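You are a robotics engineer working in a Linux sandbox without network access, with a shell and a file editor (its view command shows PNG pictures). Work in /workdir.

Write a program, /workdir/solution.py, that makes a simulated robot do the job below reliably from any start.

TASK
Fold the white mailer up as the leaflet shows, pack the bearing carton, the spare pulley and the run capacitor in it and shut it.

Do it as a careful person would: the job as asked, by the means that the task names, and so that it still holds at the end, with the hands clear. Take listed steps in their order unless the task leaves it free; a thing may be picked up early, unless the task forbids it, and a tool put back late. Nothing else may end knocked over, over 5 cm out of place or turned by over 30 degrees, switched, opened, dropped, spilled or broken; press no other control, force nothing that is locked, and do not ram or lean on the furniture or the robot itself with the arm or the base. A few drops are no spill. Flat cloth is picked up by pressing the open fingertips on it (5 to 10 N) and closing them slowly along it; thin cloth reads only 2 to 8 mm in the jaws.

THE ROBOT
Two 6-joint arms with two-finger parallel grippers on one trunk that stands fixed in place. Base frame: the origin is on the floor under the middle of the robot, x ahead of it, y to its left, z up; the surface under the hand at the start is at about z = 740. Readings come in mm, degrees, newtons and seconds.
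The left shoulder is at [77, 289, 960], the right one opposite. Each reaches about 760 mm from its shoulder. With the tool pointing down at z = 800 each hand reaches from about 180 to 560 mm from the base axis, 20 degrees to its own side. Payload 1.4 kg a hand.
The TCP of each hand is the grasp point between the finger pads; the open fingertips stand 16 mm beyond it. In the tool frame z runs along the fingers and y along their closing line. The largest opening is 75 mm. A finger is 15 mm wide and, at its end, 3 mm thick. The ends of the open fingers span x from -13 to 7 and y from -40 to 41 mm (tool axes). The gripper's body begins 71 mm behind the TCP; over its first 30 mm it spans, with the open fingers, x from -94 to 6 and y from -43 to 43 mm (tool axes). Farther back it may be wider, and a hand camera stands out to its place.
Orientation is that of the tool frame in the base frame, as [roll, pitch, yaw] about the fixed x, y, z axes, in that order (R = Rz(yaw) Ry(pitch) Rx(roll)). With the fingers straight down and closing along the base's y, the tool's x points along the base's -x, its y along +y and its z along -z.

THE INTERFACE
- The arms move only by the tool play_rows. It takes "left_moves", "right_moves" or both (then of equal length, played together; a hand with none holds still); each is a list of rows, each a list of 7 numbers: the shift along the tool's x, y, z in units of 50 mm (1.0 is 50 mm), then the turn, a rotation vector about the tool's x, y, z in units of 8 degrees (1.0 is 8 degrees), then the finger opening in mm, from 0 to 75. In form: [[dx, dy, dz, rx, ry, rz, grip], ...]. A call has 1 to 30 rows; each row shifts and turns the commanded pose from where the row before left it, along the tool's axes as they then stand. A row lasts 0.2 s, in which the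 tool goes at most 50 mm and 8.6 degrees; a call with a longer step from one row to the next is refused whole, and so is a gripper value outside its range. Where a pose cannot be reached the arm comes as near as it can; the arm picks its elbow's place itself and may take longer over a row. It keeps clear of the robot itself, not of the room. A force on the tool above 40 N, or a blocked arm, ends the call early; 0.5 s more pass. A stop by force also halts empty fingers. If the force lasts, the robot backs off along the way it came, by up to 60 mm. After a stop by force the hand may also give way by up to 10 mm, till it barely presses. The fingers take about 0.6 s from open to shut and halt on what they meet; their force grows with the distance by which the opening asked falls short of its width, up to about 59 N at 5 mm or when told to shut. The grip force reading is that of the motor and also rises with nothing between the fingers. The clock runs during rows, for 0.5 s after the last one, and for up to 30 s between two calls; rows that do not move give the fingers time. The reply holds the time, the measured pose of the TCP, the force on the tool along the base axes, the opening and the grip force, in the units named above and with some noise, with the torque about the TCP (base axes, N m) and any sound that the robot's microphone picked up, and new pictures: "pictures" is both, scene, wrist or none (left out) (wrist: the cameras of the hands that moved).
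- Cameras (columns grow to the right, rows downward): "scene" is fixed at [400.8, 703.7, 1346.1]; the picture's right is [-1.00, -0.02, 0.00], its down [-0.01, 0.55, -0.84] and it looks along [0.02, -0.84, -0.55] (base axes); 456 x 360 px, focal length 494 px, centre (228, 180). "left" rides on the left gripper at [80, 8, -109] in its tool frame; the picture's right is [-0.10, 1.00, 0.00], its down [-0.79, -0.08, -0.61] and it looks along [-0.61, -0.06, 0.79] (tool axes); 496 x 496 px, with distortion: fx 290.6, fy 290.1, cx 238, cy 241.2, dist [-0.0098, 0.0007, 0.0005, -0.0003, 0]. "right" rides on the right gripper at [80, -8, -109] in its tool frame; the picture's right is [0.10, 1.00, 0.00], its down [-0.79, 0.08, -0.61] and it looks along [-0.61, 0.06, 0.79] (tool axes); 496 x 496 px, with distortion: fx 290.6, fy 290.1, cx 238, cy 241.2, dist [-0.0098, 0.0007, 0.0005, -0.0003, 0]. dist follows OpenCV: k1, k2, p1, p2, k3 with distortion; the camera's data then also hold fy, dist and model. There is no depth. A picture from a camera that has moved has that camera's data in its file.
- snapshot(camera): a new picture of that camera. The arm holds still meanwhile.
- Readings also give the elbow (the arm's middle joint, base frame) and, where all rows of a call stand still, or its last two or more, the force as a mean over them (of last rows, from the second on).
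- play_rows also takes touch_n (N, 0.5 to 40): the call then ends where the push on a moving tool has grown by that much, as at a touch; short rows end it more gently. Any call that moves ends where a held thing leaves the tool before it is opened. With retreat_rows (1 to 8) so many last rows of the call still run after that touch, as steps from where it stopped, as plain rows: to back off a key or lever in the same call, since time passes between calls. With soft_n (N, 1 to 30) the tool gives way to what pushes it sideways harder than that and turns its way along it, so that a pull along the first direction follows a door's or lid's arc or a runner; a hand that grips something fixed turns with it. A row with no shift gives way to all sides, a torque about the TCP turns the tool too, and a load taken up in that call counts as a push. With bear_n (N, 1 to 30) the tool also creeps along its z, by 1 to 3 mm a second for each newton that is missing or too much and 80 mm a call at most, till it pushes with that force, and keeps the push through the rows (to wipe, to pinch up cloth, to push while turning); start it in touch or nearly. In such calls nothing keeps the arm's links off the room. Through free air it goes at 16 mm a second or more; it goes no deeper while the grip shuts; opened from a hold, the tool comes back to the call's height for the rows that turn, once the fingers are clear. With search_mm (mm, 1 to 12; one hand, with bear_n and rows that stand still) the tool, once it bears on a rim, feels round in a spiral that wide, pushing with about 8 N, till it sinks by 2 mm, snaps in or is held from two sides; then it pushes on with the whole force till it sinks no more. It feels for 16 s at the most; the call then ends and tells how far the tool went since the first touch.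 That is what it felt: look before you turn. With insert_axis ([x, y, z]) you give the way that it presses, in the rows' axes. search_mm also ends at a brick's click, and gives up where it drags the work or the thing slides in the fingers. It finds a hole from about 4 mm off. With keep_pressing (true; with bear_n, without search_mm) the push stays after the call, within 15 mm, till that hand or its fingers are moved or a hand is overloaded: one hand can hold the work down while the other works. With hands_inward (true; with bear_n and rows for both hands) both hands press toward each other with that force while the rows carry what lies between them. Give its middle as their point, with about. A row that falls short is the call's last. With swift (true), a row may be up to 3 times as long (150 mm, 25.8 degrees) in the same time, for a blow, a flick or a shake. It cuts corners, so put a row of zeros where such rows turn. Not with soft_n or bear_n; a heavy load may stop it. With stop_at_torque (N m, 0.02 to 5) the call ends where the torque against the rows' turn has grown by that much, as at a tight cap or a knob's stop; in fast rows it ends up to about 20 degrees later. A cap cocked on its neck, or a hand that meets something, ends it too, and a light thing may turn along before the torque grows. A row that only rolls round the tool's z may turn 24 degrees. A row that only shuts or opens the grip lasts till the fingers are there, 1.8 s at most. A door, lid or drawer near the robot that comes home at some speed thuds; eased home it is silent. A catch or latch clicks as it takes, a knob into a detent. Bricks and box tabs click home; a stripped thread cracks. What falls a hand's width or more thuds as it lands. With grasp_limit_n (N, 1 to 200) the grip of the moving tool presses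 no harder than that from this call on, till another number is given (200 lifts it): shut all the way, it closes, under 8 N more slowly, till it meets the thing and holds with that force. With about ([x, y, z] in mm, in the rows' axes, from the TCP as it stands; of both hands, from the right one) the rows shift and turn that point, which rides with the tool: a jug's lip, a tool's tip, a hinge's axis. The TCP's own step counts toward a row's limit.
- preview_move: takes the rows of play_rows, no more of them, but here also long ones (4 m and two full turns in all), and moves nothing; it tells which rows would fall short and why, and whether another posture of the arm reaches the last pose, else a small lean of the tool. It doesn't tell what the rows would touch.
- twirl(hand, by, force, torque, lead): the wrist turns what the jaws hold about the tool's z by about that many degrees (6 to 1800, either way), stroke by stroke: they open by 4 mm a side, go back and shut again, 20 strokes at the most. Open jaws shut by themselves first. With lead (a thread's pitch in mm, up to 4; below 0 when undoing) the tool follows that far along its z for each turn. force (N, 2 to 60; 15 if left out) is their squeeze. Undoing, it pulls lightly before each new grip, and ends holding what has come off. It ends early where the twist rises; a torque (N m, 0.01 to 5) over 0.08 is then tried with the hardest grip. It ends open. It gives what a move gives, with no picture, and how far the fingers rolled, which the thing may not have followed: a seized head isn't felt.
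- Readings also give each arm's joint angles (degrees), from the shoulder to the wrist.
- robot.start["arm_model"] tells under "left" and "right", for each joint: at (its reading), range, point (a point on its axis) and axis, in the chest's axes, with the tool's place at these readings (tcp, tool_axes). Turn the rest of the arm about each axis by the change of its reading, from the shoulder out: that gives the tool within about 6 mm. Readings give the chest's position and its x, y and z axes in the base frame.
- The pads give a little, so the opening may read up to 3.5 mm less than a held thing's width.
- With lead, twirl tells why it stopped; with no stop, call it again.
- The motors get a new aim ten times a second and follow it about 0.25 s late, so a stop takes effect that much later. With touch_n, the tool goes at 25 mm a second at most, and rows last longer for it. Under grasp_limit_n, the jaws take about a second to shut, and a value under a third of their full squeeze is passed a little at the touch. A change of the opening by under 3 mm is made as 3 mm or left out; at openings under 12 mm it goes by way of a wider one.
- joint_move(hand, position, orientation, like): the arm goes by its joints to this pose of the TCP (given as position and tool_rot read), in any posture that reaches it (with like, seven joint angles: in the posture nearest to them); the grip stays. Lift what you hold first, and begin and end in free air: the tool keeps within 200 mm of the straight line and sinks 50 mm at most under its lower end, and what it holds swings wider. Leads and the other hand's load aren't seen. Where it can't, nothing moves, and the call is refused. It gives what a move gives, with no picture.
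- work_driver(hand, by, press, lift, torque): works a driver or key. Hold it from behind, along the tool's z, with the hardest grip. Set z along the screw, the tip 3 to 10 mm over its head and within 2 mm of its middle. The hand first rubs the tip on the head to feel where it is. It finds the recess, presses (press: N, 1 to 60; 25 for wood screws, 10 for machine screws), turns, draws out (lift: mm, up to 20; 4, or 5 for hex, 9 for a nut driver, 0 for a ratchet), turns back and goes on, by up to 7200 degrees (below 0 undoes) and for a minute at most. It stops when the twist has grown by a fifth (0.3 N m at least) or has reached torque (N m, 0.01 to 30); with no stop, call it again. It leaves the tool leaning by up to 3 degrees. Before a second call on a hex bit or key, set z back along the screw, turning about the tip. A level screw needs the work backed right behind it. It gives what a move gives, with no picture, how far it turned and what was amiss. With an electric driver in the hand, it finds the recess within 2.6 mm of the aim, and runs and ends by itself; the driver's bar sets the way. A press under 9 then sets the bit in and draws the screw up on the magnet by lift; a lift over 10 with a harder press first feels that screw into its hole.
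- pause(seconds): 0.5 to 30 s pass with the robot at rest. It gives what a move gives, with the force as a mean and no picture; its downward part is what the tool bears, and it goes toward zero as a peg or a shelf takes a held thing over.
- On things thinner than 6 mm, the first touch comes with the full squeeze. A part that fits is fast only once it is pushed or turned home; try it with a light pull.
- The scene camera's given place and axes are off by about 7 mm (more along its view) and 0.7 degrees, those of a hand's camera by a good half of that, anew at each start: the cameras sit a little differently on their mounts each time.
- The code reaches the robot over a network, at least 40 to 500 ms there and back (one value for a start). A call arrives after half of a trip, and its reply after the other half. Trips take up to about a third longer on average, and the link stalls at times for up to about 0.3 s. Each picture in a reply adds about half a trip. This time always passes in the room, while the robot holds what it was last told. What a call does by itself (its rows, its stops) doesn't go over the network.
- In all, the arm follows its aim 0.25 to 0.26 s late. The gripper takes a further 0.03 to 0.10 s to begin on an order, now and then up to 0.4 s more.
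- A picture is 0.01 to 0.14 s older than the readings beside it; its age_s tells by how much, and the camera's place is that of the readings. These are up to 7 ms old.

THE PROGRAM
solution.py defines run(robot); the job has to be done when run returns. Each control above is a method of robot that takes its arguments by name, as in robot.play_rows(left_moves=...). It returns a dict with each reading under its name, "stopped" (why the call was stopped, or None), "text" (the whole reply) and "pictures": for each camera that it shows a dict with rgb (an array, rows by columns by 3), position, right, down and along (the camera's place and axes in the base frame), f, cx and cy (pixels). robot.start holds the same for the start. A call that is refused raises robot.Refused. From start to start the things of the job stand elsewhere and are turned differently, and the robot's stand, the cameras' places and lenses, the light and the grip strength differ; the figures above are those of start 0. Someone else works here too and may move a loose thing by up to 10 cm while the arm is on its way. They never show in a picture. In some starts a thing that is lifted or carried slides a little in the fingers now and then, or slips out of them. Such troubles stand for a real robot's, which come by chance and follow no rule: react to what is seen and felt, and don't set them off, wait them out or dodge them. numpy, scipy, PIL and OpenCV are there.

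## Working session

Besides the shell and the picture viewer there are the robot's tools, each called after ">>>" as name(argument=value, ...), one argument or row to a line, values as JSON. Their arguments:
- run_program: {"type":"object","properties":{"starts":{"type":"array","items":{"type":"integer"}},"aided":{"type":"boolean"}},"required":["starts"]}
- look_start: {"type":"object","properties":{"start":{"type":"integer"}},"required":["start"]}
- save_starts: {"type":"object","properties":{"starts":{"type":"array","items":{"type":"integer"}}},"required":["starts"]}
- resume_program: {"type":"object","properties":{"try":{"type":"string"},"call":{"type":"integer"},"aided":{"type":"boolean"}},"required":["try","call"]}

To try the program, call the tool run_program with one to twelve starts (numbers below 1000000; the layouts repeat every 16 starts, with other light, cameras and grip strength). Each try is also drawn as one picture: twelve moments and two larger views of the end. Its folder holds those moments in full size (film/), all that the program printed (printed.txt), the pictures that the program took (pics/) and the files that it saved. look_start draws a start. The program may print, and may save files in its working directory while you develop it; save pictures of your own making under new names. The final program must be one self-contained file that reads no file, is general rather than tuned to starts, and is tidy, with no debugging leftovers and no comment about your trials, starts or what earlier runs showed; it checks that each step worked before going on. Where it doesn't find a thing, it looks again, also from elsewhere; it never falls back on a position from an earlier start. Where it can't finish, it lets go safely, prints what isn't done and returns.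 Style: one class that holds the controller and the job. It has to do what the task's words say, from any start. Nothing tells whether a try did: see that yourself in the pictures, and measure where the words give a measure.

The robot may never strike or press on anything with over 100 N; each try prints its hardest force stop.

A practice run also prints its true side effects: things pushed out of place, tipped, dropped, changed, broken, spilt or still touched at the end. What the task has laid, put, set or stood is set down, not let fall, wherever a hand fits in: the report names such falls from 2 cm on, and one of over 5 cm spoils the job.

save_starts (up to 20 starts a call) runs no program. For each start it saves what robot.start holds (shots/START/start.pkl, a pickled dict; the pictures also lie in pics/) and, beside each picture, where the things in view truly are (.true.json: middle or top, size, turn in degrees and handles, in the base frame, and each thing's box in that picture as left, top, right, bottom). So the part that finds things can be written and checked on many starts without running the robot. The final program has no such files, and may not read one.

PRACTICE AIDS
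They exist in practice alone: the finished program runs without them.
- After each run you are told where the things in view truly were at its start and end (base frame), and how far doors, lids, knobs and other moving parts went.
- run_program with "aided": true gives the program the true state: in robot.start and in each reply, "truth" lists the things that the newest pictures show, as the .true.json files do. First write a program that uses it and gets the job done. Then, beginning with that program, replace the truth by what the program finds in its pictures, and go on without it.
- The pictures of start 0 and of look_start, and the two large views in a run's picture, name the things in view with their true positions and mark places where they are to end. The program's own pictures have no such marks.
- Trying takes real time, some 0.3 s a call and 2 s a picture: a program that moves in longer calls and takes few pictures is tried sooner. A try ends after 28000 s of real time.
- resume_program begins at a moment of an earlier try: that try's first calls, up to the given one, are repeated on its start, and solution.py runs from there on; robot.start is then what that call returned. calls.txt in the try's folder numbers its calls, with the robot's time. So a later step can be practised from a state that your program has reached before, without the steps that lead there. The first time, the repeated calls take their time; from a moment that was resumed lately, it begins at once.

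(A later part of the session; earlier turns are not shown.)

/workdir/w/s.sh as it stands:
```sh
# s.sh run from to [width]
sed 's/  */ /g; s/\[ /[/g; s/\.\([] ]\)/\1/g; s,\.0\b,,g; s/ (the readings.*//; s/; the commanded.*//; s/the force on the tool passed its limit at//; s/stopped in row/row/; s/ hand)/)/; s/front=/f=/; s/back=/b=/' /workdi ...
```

>>> run_program(
  starts=[0,8,7,12,13,17,25,30],
  aided=true,
)

```text
start 0: the program ran to its end; ended at 1522 s after 670 calls; force stops 4, the hardest at 45 N; side effects: none; picture: runs/057_start0/film.png
truly, at the start (base frame, mm): white mailer middle [374.0, -138.0, 741.0], turned -129.0 degrees; bearing carton middle [509.0, 118.0, 749.0], turned 107.0 degrees; white mailer inside top [377.0, -140.0, 743.0], turned -129.0 degrees; spare pulley middle [564.0, -58.0, 749.0], turned -30.0 degrees; run capacitor middle [620.0, 89.0, 750.0], turned -49.0 degrees; white mailer right outer wall middle [296.0, -235.0, 741.0], turned to -0.0 degrees (shut 90.0, open 0.0); white mailer back wall middle [445.0, -195.0, 741.0], turned to -0.0 degrees (shut 90.0, open 0.0); white mailer left front ear middle [378.0, 9.0, 741.0], turned to -0.0 degrees (shut 90.0, open 0.0); white mailer right back ear middle [371.0, -284.0, 741.0], turned to 0.0 degrees (shut 90.0, open 0.0); white mailer right wall top middle [274.0, -262.0, 741.0], turned to 0.0 degrees (shut 90.0, open 0.0); white mailer front wall middle [304.0, -81.0, 741.0], turned to 0.0 degrees (shut 90.0, open 0.0); white mailer right front ear middle [232.0, -172.0, 741.0], turned to -0.0 degrees (shut 90.0, open 0.0); white mailer right inner wall middle [252.0, -289.0, 741.0], turned to 0.0 degrees (shut 90.0, open 0.0); white mailer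 left outer wall middle [453.0, -40.0, 741.0], turned to -0.0 degrees (shut 90.0, open 0.0); white mailer lid middle [514.0, -250.0, 741.0], turned to -0.0 degrees (shut 90.0, open 0.0); white mailer right lid wing middle [448.0, -333.0, 741.0], turned to 0.0 degrees (shut 90.0, open 0.0)
truly, at the end (base frame, mm): white mailer right wall top middle [387.0, -250.0, 804.0], turned to 92.7 degrees (shut 90.0, open 0.0); white mailer right outer wall middle [387.0, -253.0, 773.0], turned to 89.6 degrees (shut 90.0, open 0.0); white mailer right lid wing middle [389.0, -241.0, 779.0], turned to 92.2 degrees (shut 90.0, open 0.0); white mailer right inner wall middle [388.0, -246.0, 773.0], turned to 86.6 degrees (shut 90.0, open 0.0); white mailer left wall top middle [413.0, -71.0, 805.0], turned to 89.6 degrees (shut 90.0, open 0.0); white mailer lid middle [400.0, -160.0, 802.0], turned to 91.1 degrees (shut 90.0, open 0.0); white mailer front wall middle [341.0, -152.0, 773.0], turned to 89.2 degrees (shut 90.0, open 0.0); white mailer tuck flap middle [344.0, -152.0, 772.0], turned to 88.5 degrees (shut 90.0, open 0.0); white mailer left outer wall middle [413.0, -68.0, 773.0], turned to 89.6 degrees (shut 90.0, open 0.0); white mailer left lid wing middle [412.0, -79.0, 779.0], turned to 90.2 degrees (shut 90.0, open 0.0); white mailer left inner wall middle [412.0, -75.0, 774.0], turned to 89.7 degrees (shut 90.0, open 0.0); white mailer back wall middle [458.0, -169.0, 773.0], turned to 91.2 degrees (shut 90.0, open 0.0); leaflet middle [585.0, -468.0, 883.0], turned -135.0 degrees
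truly, parts that move: white mailer right outer wall turns from 90 (shut) to 0 (open) degrees: -0 at the start, -0 to 90.4 on the way, 89.6 at the end; white mailer back wall turns from 90 (shut) to 0 (open) degrees: -0 at the start, -0.2 to 92.3 on the way, 91.2 at the end; white mailer left front ear turns from 90 (shut) to 0 (open) degrees: -0 at the start, -25.7 to 154.8 on the way, 89.5 at the end; white mailer right back ear turns from 90 (shut) to 0 (open) degrees: 0 at the start, -0.1 to 160.5 on the way, 89.5 at the end; white mailer right wall top turns from 90 (shut) to 0 (open) degrees: 0 at the start, -0.1 to 98.5 on the way, 92.7 at the end; white mailer front wall turns from 90 (shut) to 0 (open) degrees: 0 at the start, 0 to 148.6 on the way, 89.2 at the end; white mailer right front ear turns from 90 (shut) to 0 (open) degrees: -0 at the start, -25.7 to 156.6 on the way, 89.5 at the end; white mailer right inner wall turns from 90 (shut) to 0 (open) degrees: 0 at the start, 0 to 109.6 on the way, 86.6 at the end

start 8: the program ran to its end; ended at 1578 s after 695 calls; force stops 4, the hardest at 43 N; side effects: none; picture: runs/057_start8/film.png
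truly, at the start (base frame, mm): white mailer middle [431.0, -81.0, 741.0], turned -56.0 degrees; bearing carton middle [383.0, 264.0, 749.0], turned 86.0 degrees; white mailer inside top [434.0, -78.0, 743.0], turned -56.0 degrees; spare pulley middle [598.0, 196.0, 749.0], turned -67.0 degrees; run capacitor middle [282.0, 175.0, 750.0], turned -97.0 degrees; white mailer left front ear middle [292.0, -34.0, 741.0], turned to -0.0 degrees (shut 90.0, open 0.0); white mailer left outer wall middle [361.0, 23.0, 741.0], turned to -0.0 degrees (shut 90.0, open 0.0); white mailer front wall middle [356.0, -131.0, 741.0], turned to 0.0 degrees (shut 90.0, open 0.0); white mailer left wall top middle [342.0, 52.0, 741.0], turned to 0.0 degrees (shut 90.0, open 0.0); white mailer left inner wall middle [323.0, 81.0, 741.0], turned to 0.0 degrees (shut 90.0, open 0.0); white mailer left back ear middle [440.0, 66.0, 741.0], turned to 0.0 degrees (shut 90.0, open 0.0); white mailer right front ear middle [422.0, -227.0, 741.0], turned to -0.0 degrees (shut 90.0, open 0.0); white mailer back wall middle [506.0, -30.0, 741.0], turned to -0.0 degrees (shut 90.0, open 0.0); white mailer left lid wing middle [522.0, 107.0, 741.0], turned to 0.0 degrees (shut 90.0, open 0.0); white mailer right outer wall middle [501.0, -184.0, 741.0], turned to -0.0 degrees (shut 90.0, open 0.0); white mailer right wall top middle [520.0, -213.0, 741.0], turned to 0.0 degrees (shut 90.0, open 0.0)
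truly, at the end (base frame, mm): white mailer middle [303.0, 253.0, 771.0], turned -104.0 degrees; bearing carton middle [517.0, 323.0, 749.0], turned 95.0 degrees; white mailer inside top [307.0, 252.0, 770.0], turned -104.0 degrees; spare pulley middle [601.0, 194.0, 749.0], turned -65.0 degrees; run capacitor middle [253.0, 191.0, 750.0], turned -110.0 degrees; white mailer right inner wall middle [295.0, 82.0, 829.0], turned to 0.9 degrees (shut 90.0, open 0.0); white mailer right wall top middle [290.0, 109.0, 809.0], turned to 0.8 degrees (shut 90.0, open 0.0); white mailer right front ear middle [263.0, 165.0, 821.0], turned to 79.0 degrees (shut 90.0, open 0.0); white mailer right outer wall middle [285.0, 137.0, 789.0], turned to 41.7 degrees (shut 90.0, open 0.0); white mailer right back ear middle [355.0, 142.0, 771.0], turned to 79.2 degrees (shut 90.0, open 0.0); white mailer front wall middle [262.0, 263.0, 830.0], turned to 76.9 degrees (shut 90.0, open 0.0); white mailer right lid wing middle [445.0, 110.0, 753.0], turned to -15.6 degrees (shut 90.0, open 0.0); white mailer back wall middle [383.0, 233.0, 747.0], turned to 39.0 degrees (shut 90.0, open 0.0); white mailer lid middle [468.0, 212.0, 759.0], turned to -1.4 degrees (shut 90.0, open 0.0); white mailer left front ear middle [309.0, 347.0, 822.0], turned to 83.3 degrees (shut 90.0, open 0.0); white mailer tuck flap middle [550.0, 191.0, 770.0], turned to -1.4 degrees (shut 90.0, open 0.0)
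truly, parts that move: white mailer left front ear turns from 90 (shut) to 0 (open) degrees: -0 at the start, -20.8 to 154.3 on the way, 83.3 at the end; white mailer left outer wall turns from 90 (shut) to 0 (open) degrees: -0 at the start, -0.4 to 8 on the way, -0.3 at the end; white mailer front wall turns from 90 (shut) to 0 (open) degrees: 0 at the start, 0 to 146.6 on the way, 76.9 at the end; white mailer left wall top turns from 90 (shut) to 0 (open) degrees: 0 at the start, 0 to 1.3 on the way, 1.1 at the end; white mailer left inner wall turns from 90 (shut) to 0 (open) degrees: 0 at the start, -0.1 to 1.2 on the way, 1.1 at the end; white mailer left back ear turns from 90 (shut) to 0 (open) degrees: 0 at the start, 0 to 158.3 on the way, 86 at the end; white mailer right front ear turns from 90 (shut) to 0 (open) degrees: -0 at the start, -20.8 to 148 on the way, 79 at the end; white mailer back wall turns from 90 (shut) to 0 (open) degrees: -0 at the start, -0.4 to 92.3 on the way, 39 at the end

start 7: the program ran to its end; ended at 1362 s after 541 calls; force stops 4, the hardest at 42 N; side effects: none; picture: runs/057_start7/film.png
truly, at the start (base frame, mm): white mailer middle [375.0, -196.0, 741.0], turned -138.0 degrees; bearing carton middle [743.0, -108.0, 749.0], turned -103.0 degrees; white mailer inside top [378.0, -199.0, 743.0], turned -138.0 degrees; spare pulley middle [684.0, 42.0, 749.0], turned -55.0 degrees; run capacitor middle [539.0, 53.0, 750.0], turned 41.0 degrees; white mailer front wall middle [315.0, -129.0, 741.0], turned to 0.0 degrees (shut 90.0, open 0.0); white mailer right outer wall middle [282.0, -279.0, 741.0], turned to -0.0 degrees (shut 90.0, open 0.0); white mailer right front ear middle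 [229.0, -207.0, 741.0], turned to -0.0 degrees (shut 90.0, open 0.0); white mailer back wall middle [436.0, -263.0, 741.0], turned to -0.0 degrees (shut 90.0, open 0.0); white mailer right wall top middle [256.0, -302.0, 741.0], turned to 0.0 degrees (shut 90.0, open 0.0); white mailer right back ear middle [348.0, -340.0, 741.0], turned to 0.0 degrees (shut 90.0, open 0.0); white mailer right inner wall middle [231.0, -325.0, 741.0], turned to 0.0 degrees (shut 90.0, open 0.0); white mailer left outer wall middle [468.0, -112.0, 741.0], turned to -0.0 degrees (shut 90.0, open 0.0); white mailer left front ear middle [402.0, -52.0, 741.0], turned to -0.0 degrees (shut 90.0, open 0.0); white mailer left back ear middle [521.0, -185.0, 741.0], turned to 0.0 degrees (shut 90.0, open 0.0); white mailer lid middle [495.0, -330.0, 741.0], turned to -0.0 degrees (shut 90.0, open 0.0)
truly, at the end (base frame, mm): white mailer right wall top middle [395.0, -257.0, 804.0], turned to 93.1 degrees (shut 90.0, open 0.0); white mailer left wall top middle [434.0, -81.0, 804.0], turned to 90.7 degrees (shut 90.0, open 0.0); white mailer right outer wall middle [394.0, -260.0, 773.0], turned to 89.6 degrees (shut 90.0, open 0.0); white mailer right lid wing middle [398.0, -248.0, 779.0], turned to 92.3 degrees (shut 90.0, open 0.0); white mailer right inner wall middle [396.0, -253.0, 773.0], turned to 86.3 degrees (shut 90.0, open 0.0); white mailer left outer wall middle [435.0, -78.0, 773.0], turned to 89.6 degrees (shut 90.0, open 0.0); white mailer left lid wing middle [433.0, -90.0, 779.0], turned to 92.0 degrees (shut 90.0, open 0.0); white mailer left inner wall middle [434.0, -85.0, 773.0], turned to 88.6 degrees (shut 90.0, open 0.0); white mailer lid middle [415.0, -169.0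, 802.0], turned to 91.1 degrees (shut 90.0, open 0.0); white mailer front wall middle [357.0, -156.0, 773.0], turned to 89.2 degrees (shut 90.0, open 0.0); white mailer tuck flap middle [360.0, -157.0, 772.0], turned to 88.5 degrees (shut 90.0, open 0.0); white mailer back wall middle [472.0, -182.0, 773.0], turned to 91.2 degrees (shut 90.0, open 0.0)
truly, parts that move: white mailer front wall turns from 90 (shut) to 0 (open) degrees: 0 at the start, 0 to 147.6 on the way, 89.2 at the end; white mailer right outer wall turns from 90 (shut) to 0 (open) degrees: -0 at the start, -0.2 to 90.4 on the way, 89.6 at the end; white mailer right front ear turns from 90 (shut) to 0 (open) degrees: -0 at the start, -22.8 to 159.8 on the way, 89.5 at the end; white mailer back wall turns from 90 (shut) to 0 (open) degrees: -0 at the start, -0.5 to 92 on the way, 91.2 at the end; white mailer right wall top turns from 90 (shut) to 0 (open) degrees: 0 at the start, -0.1 to 99.7 on the way, 93.1 at the end; white mailer right back ear turns from 90 (shut) to 0 (open) degrees: 0 at the start, 0 to 154.9 on the way, 89.5 at the end; white mailer right inner wall turns from 90 (shut) to 0 (open) degrees: 0 at the start, 0 to 98.5 on the way, 86.3 at the end; white mailer left outer wall turns from 90 (shut) to 0 (open) degrees: -0 at the start, -0 to 90.5 on the way, 89.6 at the end

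start 12: the program ran to its end; ended at 1607 s after 659 calls; force stops 1, the hardest at 40 N; side effects: none; picture: runs/057_start12/film.png
truly, at the start (base frame, mm): white mailer middle [271.0, 70.0, 741.0], turned -61.0 degrees; bearing carton middle [360.0, 411.0, 749.0], turned 175.0 degrees; white mailer inside top [275.0, 72.0, 743.0], turned -61.0 degrees; spare pulley middle [433.0, 299.0, 749.0], turned -64.0 degrees; run capacitor middle [277.0, 454.0, 750.0], turned -36.0 degrees; white mailer front wall middle [192.0, 27.0, 741.0], turned to 0.0 degrees (shut 90.0, open 0.0); white mailer right outer wall middle [332.0, -39.0, 741.0], turned to -0.0 degrees (shut 90.0, open 0.0); white mailer back wall middle [351.0, 114.0, 741.0], turned to -0.0 degrees (shut 90.0, open 0.0); white mailer right front ear middle [249.0, -74.0, 741.0], turned to -0.0 degrees (shut 90.0, open 0.0); white mailer right wall top middle [348.0, -70.0, 741.0], turned to 0.0 degrees (shut 90.0, open 0.0); white mailer right back ear middle [405.0, 12.0, 741.0], turned to 0.0 degrees (shut 90.0, open 0.0); white mailer left outer wall middle [211.0, 180.0, 741.0], turned to -0.0 degrees (shut 90.0, open 0.0); white mailer left front ear middle [137.0, 129.0, 741.0], turned to -0.0 degrees (shut 90.0, open 0.0); white mailer right inner wall middle [365.0, -100.0, 741.0], turned to 0.0 degrees (shut 90.0, open 0.0); white mailer left back ear middle [293.0, 215.0, 741.0], turned to 0.0 degrees (shut 90.0, open 0.0); white mailer left wall top middle [194.0, 210.0, 741.0], turned to 0.0 degrees (shut 90.0, open 0.0)
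truly, at the end (base frame, mm): white mailer left wall top middle [353.0, 224.0, 804.0], turned to 92.5 degrees (shut 90.0, open 0.0); white mailer left front ear middle [320.0, 218.0, 772.0], turned to 89.5 degrees (shut 90.0, open 0.0); white mailer left outer wall middle [352.0, 227.0, 773.0], turned to 89.6 degrees (shut 90.0, open 0.0); white mailer left lid wing middle [355.0, 215.0, 779.0], turned to 91.6 degrees (shut 90.0, open 0.0); white mailer left inner wall middle [353.0, 220.0, 773.0], turned to 86.8 degrees (shut 90.0, open 0.0); white mailer right wall top middle [382.0, 46.0, 805.0], turned to 88.5 degrees (shut 90.0, open 0.0); white mailer right outer wall middle [382.0, 42.0, 773.0], turned to 89.6 degrees (shut 90.0, open 0.0); white mailer right lid wing middle [381.0, 54.0, 779.0], turned to 90.2 degrees (shut 90.0, open 0.0); white mailer lid middle [367.0, 135.0, 802.0], turned to 91.0 degrees (shut 90.0, open 0.0); white mailer right inner wall middle [381.0, 49.0, 774.0], turned to 90.8 degrees (shut 90.0, open 0.0); white mailer front wall middle [309.0, 125.0, 773.0], turned to 89.2 degrees (shut 90.0, open 0.0); white mailer tuck flap middle [311.0, 125.0, 772.0], turned to 88.6 degrees (shut 90.0, open 0.0); white mailer back wall middle [425.0, 144.0, 773.0], turned to 91.2 degrees (shut 90.0, open 0.0); leaflet middle [701.0, 115.0, 883.0], turned -91.0 degrees
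truly, parts that move: white mailer front wall turns from 90 (shut) to 0 (open) degrees: 0 at the start, 0 to 148.7 on the way, 89.2 at the end; white mailer right outer wall turns from 90 (shut) to 0 (open) degrees: -0 at the start, -1.3 to 90.6 on the way, 89.6 at the end; white mailer back wall turns from 90 (shut) to 0 (open) degrees: -0 at the start, -0.3 to 91.2 on the way, 91.2 at the end; white mailer right front ear turns from 90 (shut) to 0 (open) degrees: -0 at the start, -26.3 to 151.1 on the way, 89.5 at the end; white mailer right wall top turns from 90 (shut) to 0 (open) degrees: 0 at the start, -0.4 to 98.5 on the way, 88.5 at the end; white mailer right back ear turns from 90 (shut) to 0 (open) degrees: 0 at the start, 0 to 159.2 on the way, 89.5 at the end; white mailer left outer wall turns from 90 (shut) to 0 (open) degrees: -0 at the start, -0 to 90.4 on the way, 89.6 at the end; white mailer left front ear turns from 90 (shut) to 0 (open) degrees: -0 at the start, -26.3 to 164.1 on the way, 89.5 at the end

start 13: the program ran to its end; ended at 1572 s after 649 calls; force stops 0; side effects: none; picture: runs/057_start13/film.png
truly, at the start (base frame, mm): white mailer middle [397.0, -221.0, 741.0], turned -166.0 degrees; bearing carton middle [508.0, 82.0, 749.0], turned 50.0 degrees; white mailer inside top [398.0, -225.0, 743.0], turned -166.0 degrees; spare pulley middle [631.0, 51.0, 749.0], turned 122.0 degrees; run capacitor middle [579.0, 144.0, 750.0], turned -42.0 degrees; white mailer front wall middle [376.0, -133.0, 741.0], turned to 0.0 degrees (shut 90.0, open 0.0); white mailer right front ear middle [263.0, -161.0, 741.0], turned to -0.0 degrees (shut 90.0, open 0.0); white mailer right outer wall middle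 [275.0, -250.0, 741.0], turned to -0.0 degrees (shut 90.0, open 0.0); white mailer right wall top middle [241.0, -258.0, 741.0], turned to 0.0 degrees (shut 90.0, open 0.0); white mailer back wall middle [418.0, -309.0, 741.0], turned to -0.0 degrees (shut 90.0, open 0.0); white mailer right back ear middle [305.0, -335.0, 741.0], turned to 0.0 degrees (shut 90.0, open 0.0); white mailer right inner wall middle [208.0, -266.0, 741.0], turned to 0.0 degrees (shut 90.0, open 0.0); white mailer left front ear middle [489.0, -107.0, 741.0], turned to -0.0 degrees (shut 90.0, open 0.0); white mailer left outer wall middle [518.0, -191.0, 741.0], turned to -0.0 degrees (shut 90.0, open 0.0); white mailer left back ear middle [531.0, -280.0, 741.0], turned to 0.0 degrees (shut 90.0, open 0.0); white mailer left wall top middle [552.0, -183.0, 741.0], turned to 0.0 degrees (shut 90.0, open 0.0)
truly, at the end (base frame, mm): white mailer right wall top middle [381.0, -240.0, 804.0], turned to 92.7 degrees (shut 90.0, open 0.0); white mailer right outer wall middle [380.0, -243.0, 773.0], turned to 89.6 degrees (shut 90.0, open 0.0); white mailer right lid wing middle [383.0, -231.0, 779.0], turned to 93.1 degrees (shut 90.0, open 0.0); white mailer left wall top middle [410.0, -62.0, 805.0], turned to 89.7 degrees (shut 90.0, open 0.0); white mailer right inner wall middle [382.0, -236.0, 773.0], turned to 86.6 degrees (shut 90.0, open 0.0); white mailer left outer wall middle [410.0, -59.0, 773.0], turned to 89.6 degrees (shut 90.0, open 0.0); white mailer left lid wing middle [409.0, -71.0, 779.0], turned to 91.4 degrees (shut 90.0, open 0.0); white mailer left inner wall middle [409.0, -66.0, 774.0], turned to 89.7 degrees (shut 90.0, open 0.0); white mailer lid middle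 [396.0, -151.0, 802.0], turned to 91.0 degrees (shut 90.0, open 0.0); white mailer front wall middle [337.0, -141.0, 773.0], turned to 89.2 degrees (shut 90.0, open 0.0); white mailer tuck flap middle [340.0, -142.0, 772.0], turned to 88.6 degrees (shut 90.0, open 0.0); white mailer back wall middle [453.0, -160.0, 773.0], turned to 91.2 degrees (shut 90.0, open 0.0); leaflet middle [661.0, -462.0, 883.0], turned -135.0 degrees
truly, parts that move: white mailer front wall turns from 90 (shut) to 0 (open) degrees: 0 at the start, 0 to 149.8 on the way, 89.2 at the end; white mailer right front ear turns from 90 (shut) to 0 (open) degrees: -0 at the start, -29 to 161.3 on the way, 89.5 at the end; white mailer right outer wall turns from 90 (shut) to 0 (open) degrees: -0 at the start, -0 to 90.4 on the way, 89.6 at the end; white mailer right wall top turns from 90 (shut) to 0 (open) degrees: 0 at the start, -0.1 to 98.5 on the way, 92.7 at the end; white mailer back wall turns from 90 (shut) to 0 (open) degrees: -0 at the start, -0.2 to 91.2 on the way, 91.2 at the end; white mailer right back ear turns from 90 (shut) to 0 (open) degrees: 0 at the start, 0 to 157.4 on the way, 89.5 at the end; white mailer right inner wall turns from 90 (shut) to 0 (open) degrees: 0 at the start, 0 to 109.2 on the way, 86.6 at the end; white mailer left front ear turns from 90 (shut) to 0 (open) degrees: -0 at the start, -29 to 150 on the way, 89.5 at the end

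start 17: the program ran to its end; ended at 1104 s after 458 calls; force stops 17, the hardest at 53 N; side effects: none; picture: runs/057_start17/film.png
truly, at the start (base frame, mm): white mailer middle [318.0, -241.0, 741.0], turned -138.0 degrees; bearing carton middle [566.0, 23.0, 749.0], turned -176.0 degrees; white mailer inside top [321.0, -244.0, 743.0], turned -138.0 degrees; spare pulley middle [551.0, -172.0, 749.0], turned -57.0 degrees; run capacitor middle [691.0, -114.0, 750.0], turned -2.0 degrees; white mailer back wall middle [378.0, -309.0, 741.0], turned to -0.0 degrees (shut 90.0, open 0.0); white mailer right outer wall middle [225.0, -324.0, 741.0], turned to -0.0 degrees (shut 90.0, open 0.0); white mailer right back ear middle [291.0, -385.0, 741.0], turned to 0.0 degrees (shut 90.0, open 0.0); white mailer right wall top middle [199.0, -347.0, 741.0], turned to 0.0 degrees (shut 90.0, open 0.0); white mailer front wall middle [258.0, -174.0, 741.0], turned to 0.0 degrees (shut 90.0, open 0.0); white mailer right front ear middle [172.0, -252.0, 741.0], turned to -0.0 degrees (shut 90.0, open 0.0); white mailer left front ear middle [345.0, -97.0, 741.0], turned to -0.0 degrees (shut 90.0, open 0.0); white mailer right inner wall middle [173.0, -370.0, 741.0], turned to 0.0 degrees (shut 90.0, open 0.0); white mailer lid middle [438.0, -375.0, 741.0], turned to -0.0 degrees (shut 90.0, open 0.0); white mailer right lid wing middle [359.0, -445.0, 741.0], turned to 0.0 degrees (shut 90.0, open 0.0); white mailer left back ear middle [464.0, -230.0, 741.0], turned to 0.0 degrees (shut 90.0, open 0.0)
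truly, at the end (base frame, mm): white mailer middle [371.0, -179.0, 741.0], turned -139.0 degrees; bearing carton middle [568.0, 24.0, 749.0], turned -176.0 degrees; white mailer inside top [374.0, -182.0, 743.0], turned -139.0 degrees; spare pulley middle [624.0, -180.0, 749.0], turned -61.0 degrees; white mailer right back ear middle [356.0, -310.0, 766.0], turned to 71.7 degrees (shut 90.0, open 0.0); white mailer right outer wall middle [277.0, -261.0, 742.0], turned to 0.0 degrees (shut 90.0, open 0.0); white mailer right wall top middle [251.0, -284.0, 742.0], turned to 0.1 degrees (shut 90.0, open 0.0); white mailer right lid wing middle [410.0, -384.0, 742.0], turned to 0.9 degrees (shut 90.0, open 0.0); white mailer back wall middle [431.0, -247.0, 741.0], turned to -0.0 degrees (shut 90.0, open 0.0); white mailer right inner wall middle [225.0, -306.0, 742.0], turned to 0.0 degrees (shut 90.0, open 0.0); white mailer right front ear middle [239.0, -203.0, 770.0], turned to -10.3 degrees (shut 90.0, open 0.0); white mailer lid middle [489.0, -314.0, 742.0], turned to 0.0 degrees (shut 90.0, open 0.0); white mailer front wall middle [329.0, -130.0, 772.0], turned to 80.2 degrees (shut 90.0, open 0.0); white mailer left back ear middle [502.0, -184.0, 767.0], turned to 78.6 degrees (shut 90.0, open 0.0); white mailer tuck flap middle [545.0, -379.0, 742.0], turned to -0.0 degrees (shut 90.0, open 0.0); white mailer left lid wing middle [569.0, -246.0, 742.0], turned to 1.3 degrees (shut 90.0, open 0.0)
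truly, parts that move: white mailer back wall turns from 90 (shut) to 0 (open) degrees: -0 at the start, -0.1 to 12.1 on the way, -0 at the end; white mailer right outer wall turns from 90 (shut) to 0 (open) degrees: -0 at the start, -0 to 0.3 on the way, 0 at the end; white mailer right back ear turns from 90 (shut) to 0 (open) degrees: 0 at the start, 0 to 127.6 on the way, 71.7 at the end; white mailer right wall top turns from 90 (shut) to 0 (open) degrees: 0 at the start, -0.1 to 0.1 on the way, 0.1 at the end; white mailer front wall turns from 90 (shut) to 0 (open) degrees: 0 at the start, 0 to 147.8 on the way, 80.2 at the end; white mailer right front ear turns from 90 (shut) to 0 (open) degrees: -0 at the start, -23.9 to -0 on the way, -10.3 at the end; white mailer left front ear turns from 90 (shut) to 0 (open) degrees: -0 at the start, -23.9 to -0 on the way, -10.3 at the end; white mailer right inner wall turns from 90 (shut) to 0 (open) degrees: 0 at the start, 0 to 0.1 on the way, 0 at the end

start 25: the program ran to its end; ended at 1675 s after 488 calls; force stops 0; side effects: none; picture: runs/057_start25/film.png
truly, at the start (base frame, mm): white mailer middle [326.0, -196.0, 741.0], turned -162.0 degrees; bearing carton middle [663.0, -6.0, 749.0], turned -21.0 degrees; white mailer inside top [327.0, -199.0, 743.0], turned -162.0 degrees; spare pulley middle [735.0, -198.0, 749.0], turned 52.0 degrees; run capacitor middle [614.0, 66.0, 750.0], turned -118.0 degrees; white mailer back wall middle [353.0, -282.0, 741.0], turned to -0.0 degrees (shut 90.0, open 0.0); white mailer right back ear middle [242.0, -316.0, 741.0], turned to 0.0 degrees (shut 90.0, open 0.0); white mailer right outer wall middle [207.0, -234.0, 741.0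], turned to -0.0 degrees (shut 90.0, open 0.0); white mailer right wall top middle [173.0, -245.0, 741.0], turned to 0.0 degrees (shut 90.0, open 0.0); white mailer lid middle [381.0, -366.0, 741.0], turned to -0.0 degrees (shut 90.0, open 0.0); white mailer front wall middle [298.0, -110.0, 741.0], turned to 0.0 degrees (shut 90.0, open 0.0); white mailer right lid wing middle [281.0, -399.0, 741.0], turned to 0.0 degrees (shut 90.0, open 0.0); white mailer right front ear middle [188.0, -146.0, 741.0], turned to -0.0 degrees (shut 90.0, open 0.0); white mailer right inner wall middle [141.0, -255.0, 741.0], turned to 0.0 degrees (shut 90.0, open 0.0); white mailer left back ear middle [463.0, -245.0, 741.0], turned to 0.0 degrees (shut 90.0, open 0.0); white mailer left outer wall middle [444.0, -157.0, 741.0], turned to -0.0 degrees (shut 90.0, open 0.0)
truly, at the end (base frame, mm): white mailer middle [315.0, -284.0, 742.0], turned -58.0 degrees; bearing carton middle [203.0, -151.0, 749.0], turned -107.0 degrees; white mailer inside top [318.0, -282.0, 743.0], turned -58.0 degrees; spare pulley middle [477.0, 54.0, 749.0], turned 43.0 degrees; run capacitor middle [614.0, 66.0, 750.0], turned -118.0 degrees; white mailer left inner wall middle [228.0, -146.0, 814.0], turned to 1.2 degrees (shut 90.0, open 0.0); white mailer left wall top middle [240.0, -166.0, 789.0], turned to 1.2 degrees (shut 90.0, open 0.0); white mailer left lid wing middle [397.0, -120.0, 815.0], turned to -54.9 degrees (shut 90.0, open 0.0); white mailer left back ear middle [317.0, -173.0, 781.0], turned to 82.7 degrees (shut 90.0, open 0.0); white mailer left outer wall middle [253.0, -186.0, 764.0], turned to 45.5 degrees (shut 90.0, open 0.0); white mailer left front ear middle [234.0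, -224.0, 774.0], turned to 81.0 degrees (shut 90.0, open 0.0); white mailer tuck flap middle [486.0, -177.0, 890.0], turned to 0.2 degrees (shut 90.0, open 0.0); white mailer lid middle [436.0, -208.0, 828.0], turned to 0.3 degrees (shut 90.0, open 0.0); white mailer back wall middle [383.0, -241.0, 764.0], turned to 45.8 degrees (shut 90.0, open 0.0); white mailer front wall middle [262.0, -317.0, 773.0], turned to 84.5 degrees (shut 90.0, open 0.0); white mailer right lid wing middle [492.0, -297.0, 829.0], turned to 0.7 degrees (shut 90.0, open 0.0)
truly, parts that move: white mailer back wall turns from 90 (shut) to 0 (open) degrees: -0 at the start, -0.2 to 91.4 on the way, 45.8 at the end; white mailer right back ear turns from 90 (shut) to 0 (open) degrees: 0 at the start, 0 to 159.7 on the way, 81.6 at the end; white mailer right outer wall turns from 90 (shut) to 0 (open) degrees: -0 at the start, -0 to 6.8 on the way, 0.2 at the end; white mailer right wall top turns from 90 (shut) to 0 (open) degrees: 0 at the start, -0.1 to 0 on the way, 0 at the end; white mailer lid turns from 90 (shut) to 0 (open) degrees: -0 at the start, -2.9 to 0.3 on the way, 0.3 at the end; white mailer front wall turns from 90 (shut) to 0 (open) degrees: 0 at the start, 0 to 149.5 on the way, 84.5 at the end; white mailer right lid wing turns from 90 (shut) to 0 (open) degrees: 0 at the start, 0 to 0.8 on the way, 0.7 at the end; white mailer right front ear turns from 90 (shut) to 0 (open) degrees: -0 at the start, -26.8 to 156.2 on the way, 83.1 at the end

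start 30: the program ran to its end; ended at 944 s after 646 calls; force stops 3, the hardest at 45 N; side effects: sk box back is still touched; picture: runs/057_start30/film.png
truly, at the start (base frame, mm): white mailer middle [319.0, -164.0, 741.0], turned -154.0 degrees; bearing carton middle [470.0, 22.0, 749.0], turned -8.0 degrees; white mailer inside top [320.0, -168.0, 743.0], turned -154.0 degrees; spare pulley middle [684.0, -68.0, 749.0], turned 121.0 degrees; run capacitor middle [587.0, -54.0, 750.0], turned -177.0 degrees; white mailer back wall middle [358.0, -246.0, 741.0], turned to -0.0 degrees (shut 90.0, open 0.0); white mailer lid middle [396.0, -326.0, 741.0], turned to -0.0 degrees (shut 90.0, open 0.0); white mailer right back ear middle [253.0, -295.0, 741.0], turned to 0.0 degrees (shut 90.0, open 0.0); white mailer right lid wing middle [302.0, -372.0, 741.0], turned to 0.0 degrees (shut 90.0, open 0.0); white mailer left back ear middle [462.0, -194.0, 741.0], turned to 0.0 degrees (shut 90.0, open 0.0); white mailer right outer wall middle [206.0, -218.0, 741.0], turned to -0.0 degrees (shut 90.0, open 0.0); white mailer left lid wing middle [492.0, -281.0, 741.0], turned to 0.0 degrees (shut 90.0, open 0.0); white mailer left outer wall middle [431.0, -110.0, 741.0], turned to -0.0 degrees (shut 90.0, open 0.0); white mailer front wall middle [279.0, -83.0, 741.0], turned to 0.0 degrees (shut 90.0, open 0.0); white mailer tuck flap middle [433.0, -403.0, 741.0], turned to -0.0 degrees (shut 90.0, open 0.0); white mailer left wall top middle [463.0, -95.0, 741.0], turned to 0.0 degrees (shut 90.0, open 0.0)
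truly, at the end (base frame, mm): white mailer middle [354.0, -172.0, 742.0], turned -138.0 degrees; bearing carton middle [460.0, 55.0, 749.0], turned -22.0 degrees; white mailer inside top [357.0, -175.0, 743.0], turned -138.0 degrees; spare pulley middle [491.0, 160.0, 749.0], turned 121.0 degrees; run capacitor middle [555.0, 87.0, 750.0], turned -167.0 degrees; white mailer right back ear middle [346.0, -299.0, 768.0], turned to 87.0 degrees (shut 90.0, open 0.0); white mailer back wall middle [415.0, -239.0, 741.0], turned to -0.0 degrees (shut 90.0, open 0.0); white mailer lid middle [474.0, -305.0, 742.0], turned to 0.2 degrees (shut 90.0, open 0.0); white mailer right lid wing middle [396.0, -376.0, 742.0], turned to 0.5 degrees (shut 90.0, open 0.0); white mailer right outer wall middle [261.0, -255.0, 742.0], turned to 0.0 degrees (shut 90.0, open 0.0); white mailer left back ear middle [484.0, -175.0, 767.0], turned to 79.0 degrees (shut 90.0, open 0.0); white mailer right wall top middle [235.0, -278.0, 742.0], turned to 0.0 degrees (shut 90.0, open 0.0); white mailer front wall middle [313.0, -125.0, 773.0], turned to 84.0 degrees (shut 90.0, open 0.0); white mailer right front ear middle [223.0, -199.0, 771.0], turned to -11.5 degrees (shut 90.0, open 0.0); white mailer right inner wall middle [210.0, -301.0, 742.0], turned to 0.0 degrees (shut 90.0, open 0.0); white mailer left lid wing middle [553.0, -236.0, 742.0], turned to 0.8 degrees (shut 90.0, open 0.0)
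truly, parts that move: white mailer back wall turns from 90 (shut) to 0 (open) degrees: -0 at the start, -0.9 to 11 on the way, -0 at the end; white mailer lid turns from 90 (shut) to 0 (open) degrees: -0 at the start, -0 to 1.3 on the way, 0.2 at the end; white mailer right back ear turns from 90 (shut) to 0 (open) degrees: 0 at the start, 0 to 161.3 on the way, 87 at the end; white mailer right lid wing turns from 90 (shut) to 0 (open) degrees: 0 at the start, 0 to 0.7 on the way, 0.5 at the end; white mailer left back ear turns from 90 (shut) to 0 (open) degrees: 0 at the start, 0 to 156.8 on the way, 79 at the end; white mailer right outer wall turns from 90 (shut) to 0 (open) degrees: -0 at the start, -0.1 to 0.3 on the way, 0 at the end; white mailer left lid wing turns from 90 (shut) to 0 (open) degrees: 0 at the start, 0 to 1.1 on the way, 0.8 at the end; white mailer left outer wall turns from 90 (shut) to 0 (open) degrees: -0 at the start, -0 to 1.8 on the way, 0.2 at the end
```

```bash
cd /workdir; cp -r p p_v5; sh w/s.sh 057_start30 0 700 170 | head -70; tail -3 runs/057_start30/out.txt | cut -c1-200
```

```text
# 36 l 2 [319 -160 -154] spa? run:9/-87 
 SEARCH 39 ['spa'] 2 spa:9/0
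SURVEY 39 [319.1 -158.7 -153.8] ref [-1.4 1.9 0.4] room -134 [-582.5 392.5 -157.5 327.5 -277.5] spa:9/0 113s
 plan r pinching q9 gap29 (1, -1) [35 0]
# 42 r 2 [319 -160 -154] spa:9/0 
# 49 r 2 [317 -157 -154] f=5 spa:9/0 g[69]
 plan r pinching q8 gap27 (1, -1) [35 0]
# 57 r 2 [318 -158 -154] f=17 spa:9/0 g[68]
 plan r pinching q9 gap28 (1, -1) [35 0]
# 65 r 2 [319 -161 -154] f=24 spa:9/0 g[66]
 plan r pinching q9 gap29 (1, -1) [35 0]
# 73 r 2 [320 -163 -154] f=34 spa:9/0 g[66]
 plan r overbending q6 gap4 -1 [-44 6 26 38]
# 84 r 2 [318 -148 -154] f=77 spa:9/0 g[6]
 plan r overbending q7 gap4 -1 [-21 5 27 10]
# 94 r 2 [318 -149 -154] f=85 lfe=-12 rfe=-12 !! rfe:6 spa:9/0 g[2]
 DRAG 94 spare pulley [691 -57] [498 175]
 plan r fetching q5 gap10 90 [50 20 1]
# 100 r 3 [318 -150 -154] f=85 lfe=-12 rfe=-12 spa:10/0 
# 111 r 3 [318 -150 -154] f=85 lfe=-12 rfe=-12 bea:18/22 g[47]
 SLIDE 111 [348 -180 -140]
 plan r sliding q7 gap17 -1 [-6 -2]
# 114 r 2 [318 -149 -154] f=85 lfe=-12 rfe=-12 
# 121 r 2 [341 -175 -141] f=85 lfe=-12 rfe=-12 g[2]
 plan r pinching q10 gap25 (-1, 1) [85 0]
# 124 r 2 [341 -175 -141] f=85 lfe=-12 rfe=-10 run:9/87 
# 131 r 2 [335 -178 -141] f=85 lfe=-12 lbe=7 rfe=-10 run:7/87 g[70]
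 plan r pinching q9 gap21 (-1, 1) [85 0]
TXT 136 row 10 (right):  40 N
# 140 r 2 [334 -179 -141] f=85 lfe=-12 lbe=20 rfe=-10 run:20/-87 g[69]
 DRAG 140 run capacitor [566 -53] [544 95]
 plan l dragging q7 gap38 1 [26 31 22]
# 145 l 2 [334 -179 -141] f=85 lfe=-12 lbe=20 rfe=-12 
 plan l dragging q7 gap37 1 [-46 31 22]
# 151 l 2 [334 -179 -141] f=85 lfe=-12 lbe=20 rfe=-12 bea:6/13 
 SLIDE 151 [364 -165 -136]
 plan r sliding q9 gap20 -1 [0 0]
# 155 r 2 [334 -179 -141] f=85 lfe=-12 lbe=20 rfe=-12 run:5/-10 
# 162 r 2 [353 -168 -138] f=85 lfe=-12 lbe=20 rfe=-12 g[2]
 plan r pinching q8 gap38 (-1, 1) [85 0]
# 165 r 2 [353 -168 -138] f=85 lfe=-12 lbe=20 rfe=-10 
# 172 r 2 [348 -171 -138] f=85 lfe=-12 lbe=28 rfe=-10 g[68]
 plan r pinching q8 gap38 (-1, 1) [85 0]
TXT 175 row 20 (right): the arm was blocked (hand on something outside)
# 179 r 2 [342 -178 -138] f=85 lfe=-12 lbe=37 rfe=-10 
 plan r pinching q24 gap37 (1, 1) [85 0]
# 186 r 2 [343 -178 -138] f=85 lfe=-12 lbe=69 rfe=-10 
 plan r pinching q23 gap32 (1, 1) [85 0]
TXT 189 row 11 (right):  40 N
# 194 r 2 [343 -179 -138] f=85 lfe=-12 lbe=69 rfe=-10 
 plan r pinching q23 gap32 (1, 1) [85 0]
# 200 r 2 [345 -177 -138] f=84 lfe=-12 lbe=80 rfe=-10 
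 plan r pinching q7 gap24 (-1, 1) [84 -4]
# 203 r 2 [345 -177 -138] f=84 lfe=-12 lbe=80 rfe=-12 
# 211 r 2 [345 -177 -138] f=84 lfe=-12 lbe=80 rfe=-12 rbe=9 g[70]
 plan r pinching q6 gap26 (-1, 1) [85 0]
# 219 r 2 [350 -170 -138] f=84 lfe=-12 lbe=80 rfe=-12 rbe=22 g[71]
 plan r pinching q8 gap19 (-1, 1) [85 -8]
# 227 r 2 [352 -167 -138] f=84 lfe=-12 lbe=80 rfe=-12 rbe=35 g[70]
 plan r pinching q7 gap20 (-1, 1) [85 -9]
# 233 r 2 [351 -168 -138] f=84 lfe=-12 lbe=79 rfe=-12 rbe=74 
 plan r pinching q7 gap19 (-1, 1) [86 -9]
TXT 237 row 1 (right):  45 N
REFUSED 237 joint_move was refused: it found no way there; nothing moved
TXT 239 right hand out of reach, approached as far as the arm can: row 1 (row 1: joint 4 at its end (1 is at the shoulder); short by 41 mm and 7 degrees)
REFUSED 239 joint_move was refused: it found no way there; nothing moved
TXT 241 right hand out of reach, approached as far as the arm can: row 1 (row 1: joint 4 at its end (1 is at the shoulder); short by 40 mm and 7 degrees)
REFUSED 241 joint_move was refused: it found no way there; nothing moved
TXT 245 right hand out of reach, approached as far as the arm can: row 1 (row 1: joint 4 at its end (1 is at the shoulder); short by 10 mm and 3 degrees)
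REFUSED 245 joint_move was refused: it found no way there; nothing moved
TROUBLE 646 tilt the back wall up the right arm is stopped on its way
STUCK could not tilt the back wall up: the right arm is stopped on its way
END 646 1243s, in calls 1046s
```

```bash
cd /workdir; sh w/s.sh 057_start17 0 330 170 | head -75; tail -3 runs/057_start17/out.txt | cut -c1-200
```

```text
# 36 l 2 [316 -243 -138] spa? run? 
 SEARCH 40 ['spa', 'run'] 2 run:8/5
SURVEY 40 [316.5 -242 -138.2] ref [-2.6 -3 0.2] room -135 [-642.5 337.5 -162.5 327.5 -202.5] run:8/5 112s
 plan r pinching q7 gap19 (1, -1) [36 16]
# 43 r 2 [316 -243 -138] run:8/5 
# 50 r 2 [315 -242 -138] f=4 run:8/5 g[66]
 plan r pinching q7 gap18 (1, -1) [37 16]
# 58 r 2 [311 -238 -137] f=6 run:8/5 g[67]
 plan r pinching q7 gap21 (1, -1) [37 18]
# 67 r 2 [313 -235 -138] f=21 bea? run:8/5 g[64]
 plan r pinching q7 gap22 (1, -1) [37 17]
# 75 r 2 [312 -235 -138] f=32 bea? run:8/5 g[59]
 plan r pinching q7 gap21 (1, -1) [37 17]
# 81 r 2 [314 -241 -138] f=43 bea? run:8/5 
 plan r pinching q7 gap22 (1, -1) [38 16]
# 87 r 2 [315 -245 -138] f=56 bea? run:8/5 
 plan r pinching q7 gap12 (1, -1) [36 17]
# 93 r 2 [314 -247 -138] f=69 bea? run:8/5 
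 SEARCH 96 ['bea'] 2 
 DRAG 96 spare pulley [555 -173] [629 -184]
 plan r dragging q14 gap44 1 [9 23 26]
# 99 r 2 [314 -247 -138] f=69 !! x:4 
# 106 r 3 [314 -247 -138] f=69 bea? spa:9/0 run:13/-1 
 SEARCH 109 ['bea'] 2 run:9/2
 DRAG 109 run capacitor [698 -115] [581 172]
 plan r fetching q4 gap7 90 [51 24 13]
# 115 r 3 [314 -247 -138] f=69 run:11/2 
# 126 r 3 [314 -247 -138] f=69 run:24/-1 g[42]
 SLIDE 126 [364 -180 -140]
 plan l sliding q29 gap12 1 [-14 -26]
# 132 l 3 [314 -247 -138] f=69 run:13/-64 
# 140 l 2 [361 -187 -141] f=69 !! y:4 run:13/-64 g[2]
 plan r overbending q11 gap2 -1 [-41 22 26 18]
# 144 r 2 [361 -187 -141] f=69 bea:8/-1 run:9/14 
# 153 r 2 [362 -185 -141] f=82 lfe=-10 rfe=-10 run:9/14 g[2]
 plan r overbending q21 gap3 -1 [-49 20 25 10]
# 163 r 2 [362 -185 -142] f=85 lfe=-11 rfe=-11 run:21/35 g[2]
 plan r pinching q10 gap38 (-1, 1) [85 0]
# 166 r 2 [363 -185 -142] f=85 lfe=-11 rfe=-9 run:21/35 
# 173 r 2 [354 -189 -142] f=85 lfe=-11 lbe=9 rfe=-9 run:21/35 g[70]
 plan r pinching q9 gap37 (-1, 1) [85 0]
# 181 r 2 [339 -198 -142] f=85 lfe=-11 lbe=19 rfe=-9 run:21/35 g[70]
 plan r pinching q7 gap24 (-1, 1) [85 0]
TXT 187 row 2 (right):  40 N
# 191 r 2 [327 -206 -142] f=84 lfe=-11 lbe=27 rfe=-9 run:21/35 g[70]
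 SLIDE 191 [364 -180 -140]
 plan l sliding q10 gap14 -1 [0 0]
# 195 l 2 [327 -206 -142] f=84 lfe=-11 lbe=27 rfe=-11 run:21/35 
# 203 l 2 [360 -185 -141] f=85 lfe=-11 lbe=27 rfe=-11 bea:8/5 run:21/35 g[2]
 plan r pinching q9 gap38 (-1, 1) [85 0]
# 207 r 2 [361 -185 -140] f=85 lfe=-11 lbe=27 rfe=-10 run:21/35 
# 214 r 2 [355 -186 -142] f=85 lfe=-11 lbe=63 rfe=-10 run:21/35 g[70]
 plan r pinching q9 gap34 (-1, 1) [85 0]
TXT 217 row 21 (right): the arm was blocked (hand on something outside)
# 222 r 2 [352 -188 -142] f=85 lfe=-11 lbe=81 rfe=-10 run:21/35 
 plan r pinching q8 gap25 (-1, 1) [85 7]
# 226 r 2 [352 -188 -142] f=85 lfe=-10 lbe=81 rfe=-11 run:21/35 
# 234 r 2 [352 -185 -143] f=84 lfe=-10 lbe=81 rfe=-10 rbe=7 run:21/35 g[70]
 plan r pinching q8 gap26 (-1, 1) [85 8]
# 242 r 2 [355 -182 -143] f=84 lfe=-10 lbe=80 rfe=-10 rbe=19 run:21/35 g[68]
 plan r pinching q9 gap26 (-1, 1) [86 8]
# 250 r 2 [358 -180 -143] f=84 lfe=-10 lbe=80 rfe=-10 rbe=28 run:21/35 g[66]
 plan r pinching q8 gap26 (-1, 1) [85 7]
# 258 r 2 [358 -180 -144] f=84 lfe=-10 lbe=80 rfe=-10 rbe=36 run:21/35 g[48]
 plan r pinching q10 gap26 (-1, 1) [85 9]
TXT 261 row 15 (right):  40 N
# 265 r 2 [351 -182 -144] f=84 lfe=-10 lbe=80 rfe=-10 rbe=60 run:21/35 
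 plan r pinching q7 gap26 (-1, 1) [85 9]
TXT 268 row 16 (right):  43 N
# 273 r 2 [353 -180 -144] f=84 lfe=-10 lbe=80 rfe=-10 rbe=68 run:21/35 
 plan r pinching q7 gap26 (-1, 1) [85 8]
TXT 276 row 14 (right):  53 N
# 281 r 2 [370 -176 -142] f=84 lfe=-10 lbe=80 rfe=-10 rbe=69 run:21/35 
 plan r pinching q10 gap24 (-1, 1) [85 0]
TXT 284 row 14 (right):  47 N
# 458 r 2 [ 369 -181 -139] front=80 lfe=-11 lbe=79 rfe=-10 rbe=72  run:8/-79 
STUCK could not fold the right back ear: it does not stay
END 458 1322s, in calls 1154s
```

```bash
cd /workdir; ls runs/057_start30 | grep -v pkl; sed -n 225,250p runs/057_start30/calls.txt | cut -c1-260; grep -n "TXT 23[5-9]\|TXT 24" runs/057_start30/out.txt | cut -c1-260; cat w/t6.py
```

```text
calls.txt
film
film.png
out.txt
pics
printed.txt
solution.py
225 622.2 s play_rows
226 622.5 s snapshot
227 622.9 s snapshot
228 626.5 s play_rows
229 630.9 s play_rows
230 636.0 s play_rows
231 642.2 s play_rows
232 642.5 s snapshot
233 643.0 s snapshot
234 646.0 s play_rows
235 651.2 s play_rows
236 656.7 s play_rows
237 657.8 s play_rows
238 659.1 s play_rows
239 660.5 s play_rows
240 661.1 s snapshot
241 661.6 s snapshot
242 665.2 s play_rows
243 666.5 s play_rows
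244 667.8 s play_rows
245 669.1 s play_rows
246 670.5 s play_rows
247 671.8 s play_rows
248 673.7 s play_rows
249 675.0 s play_rows
250 676.3 s play_rows
81:TXT 237 stopped in row 1 (right hand): the force on the tool passed its limit at 45 N (the readings are from after the stop); the commanded pose is now the measured one
83:TXT 239 right hand out of reach, approached as far as the arm can: row 1 (row 1: joint 4 at its end (1 is at the shoulder); short by 41.0 mm and 7.0 degrees)
85:TXT 241 right hand out of reach, approached as far as the arm can: row 1 (row 1: joint 4 at its end (1 is at the shoulder); short by 40.0 mm and 7.0 degrees)
87:TXT 245 right hand out of reach, approached as far as the arm can: row 1 (row 1: joint 4 at its end (1 is at the shoulder); short by 10.0 mm and 3.0 degrees)
89:TXT 247 right hand out of reach, approached as far as the arm can: row 1 (row 1: joint 4 at its end (1 is at the shoulder); short by 7.0 mm and 0.0 degrees)
91:TXT 249 right hand out of reach, approached as far as the arm can: row 1 (row 1: joint 4 at its end (1 is at the shoulder); short by 10.0 mm and 3.0 degrees)
exec(open('/workdir/p/off.py').read())
# show the fit of observe pickles: run n [n..]
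run=sys.argv[1]; ims=[]; S=Off(sorted(glob.glob(f'/workdir/runs/{run}/st*.pkl'))[0],True)
for n in sys.argv[2:]:
    D=pickle.load(open(f'/workdir/runs/{run}/ob{n}.pkl','rb')); V=[view_of(p) for p in D['pics']]
    f=refine(V,D['after'],D['after'],{k:.3 for k in FLAT}); print(n,[v.camera for v in V],round(f.score),round(f.found,2),f.lost,{short(k):round(v) for k,v in D['before']['shape'].items() if abs(v)>3},{short(k):round(v) for k,v in D['after'].items() if abs(v)>3})
    ims+=[overlay(v,D['after'],1.0) for v in f.views]
mosaic(ims,3 if len(ims)>4 else 2)
```

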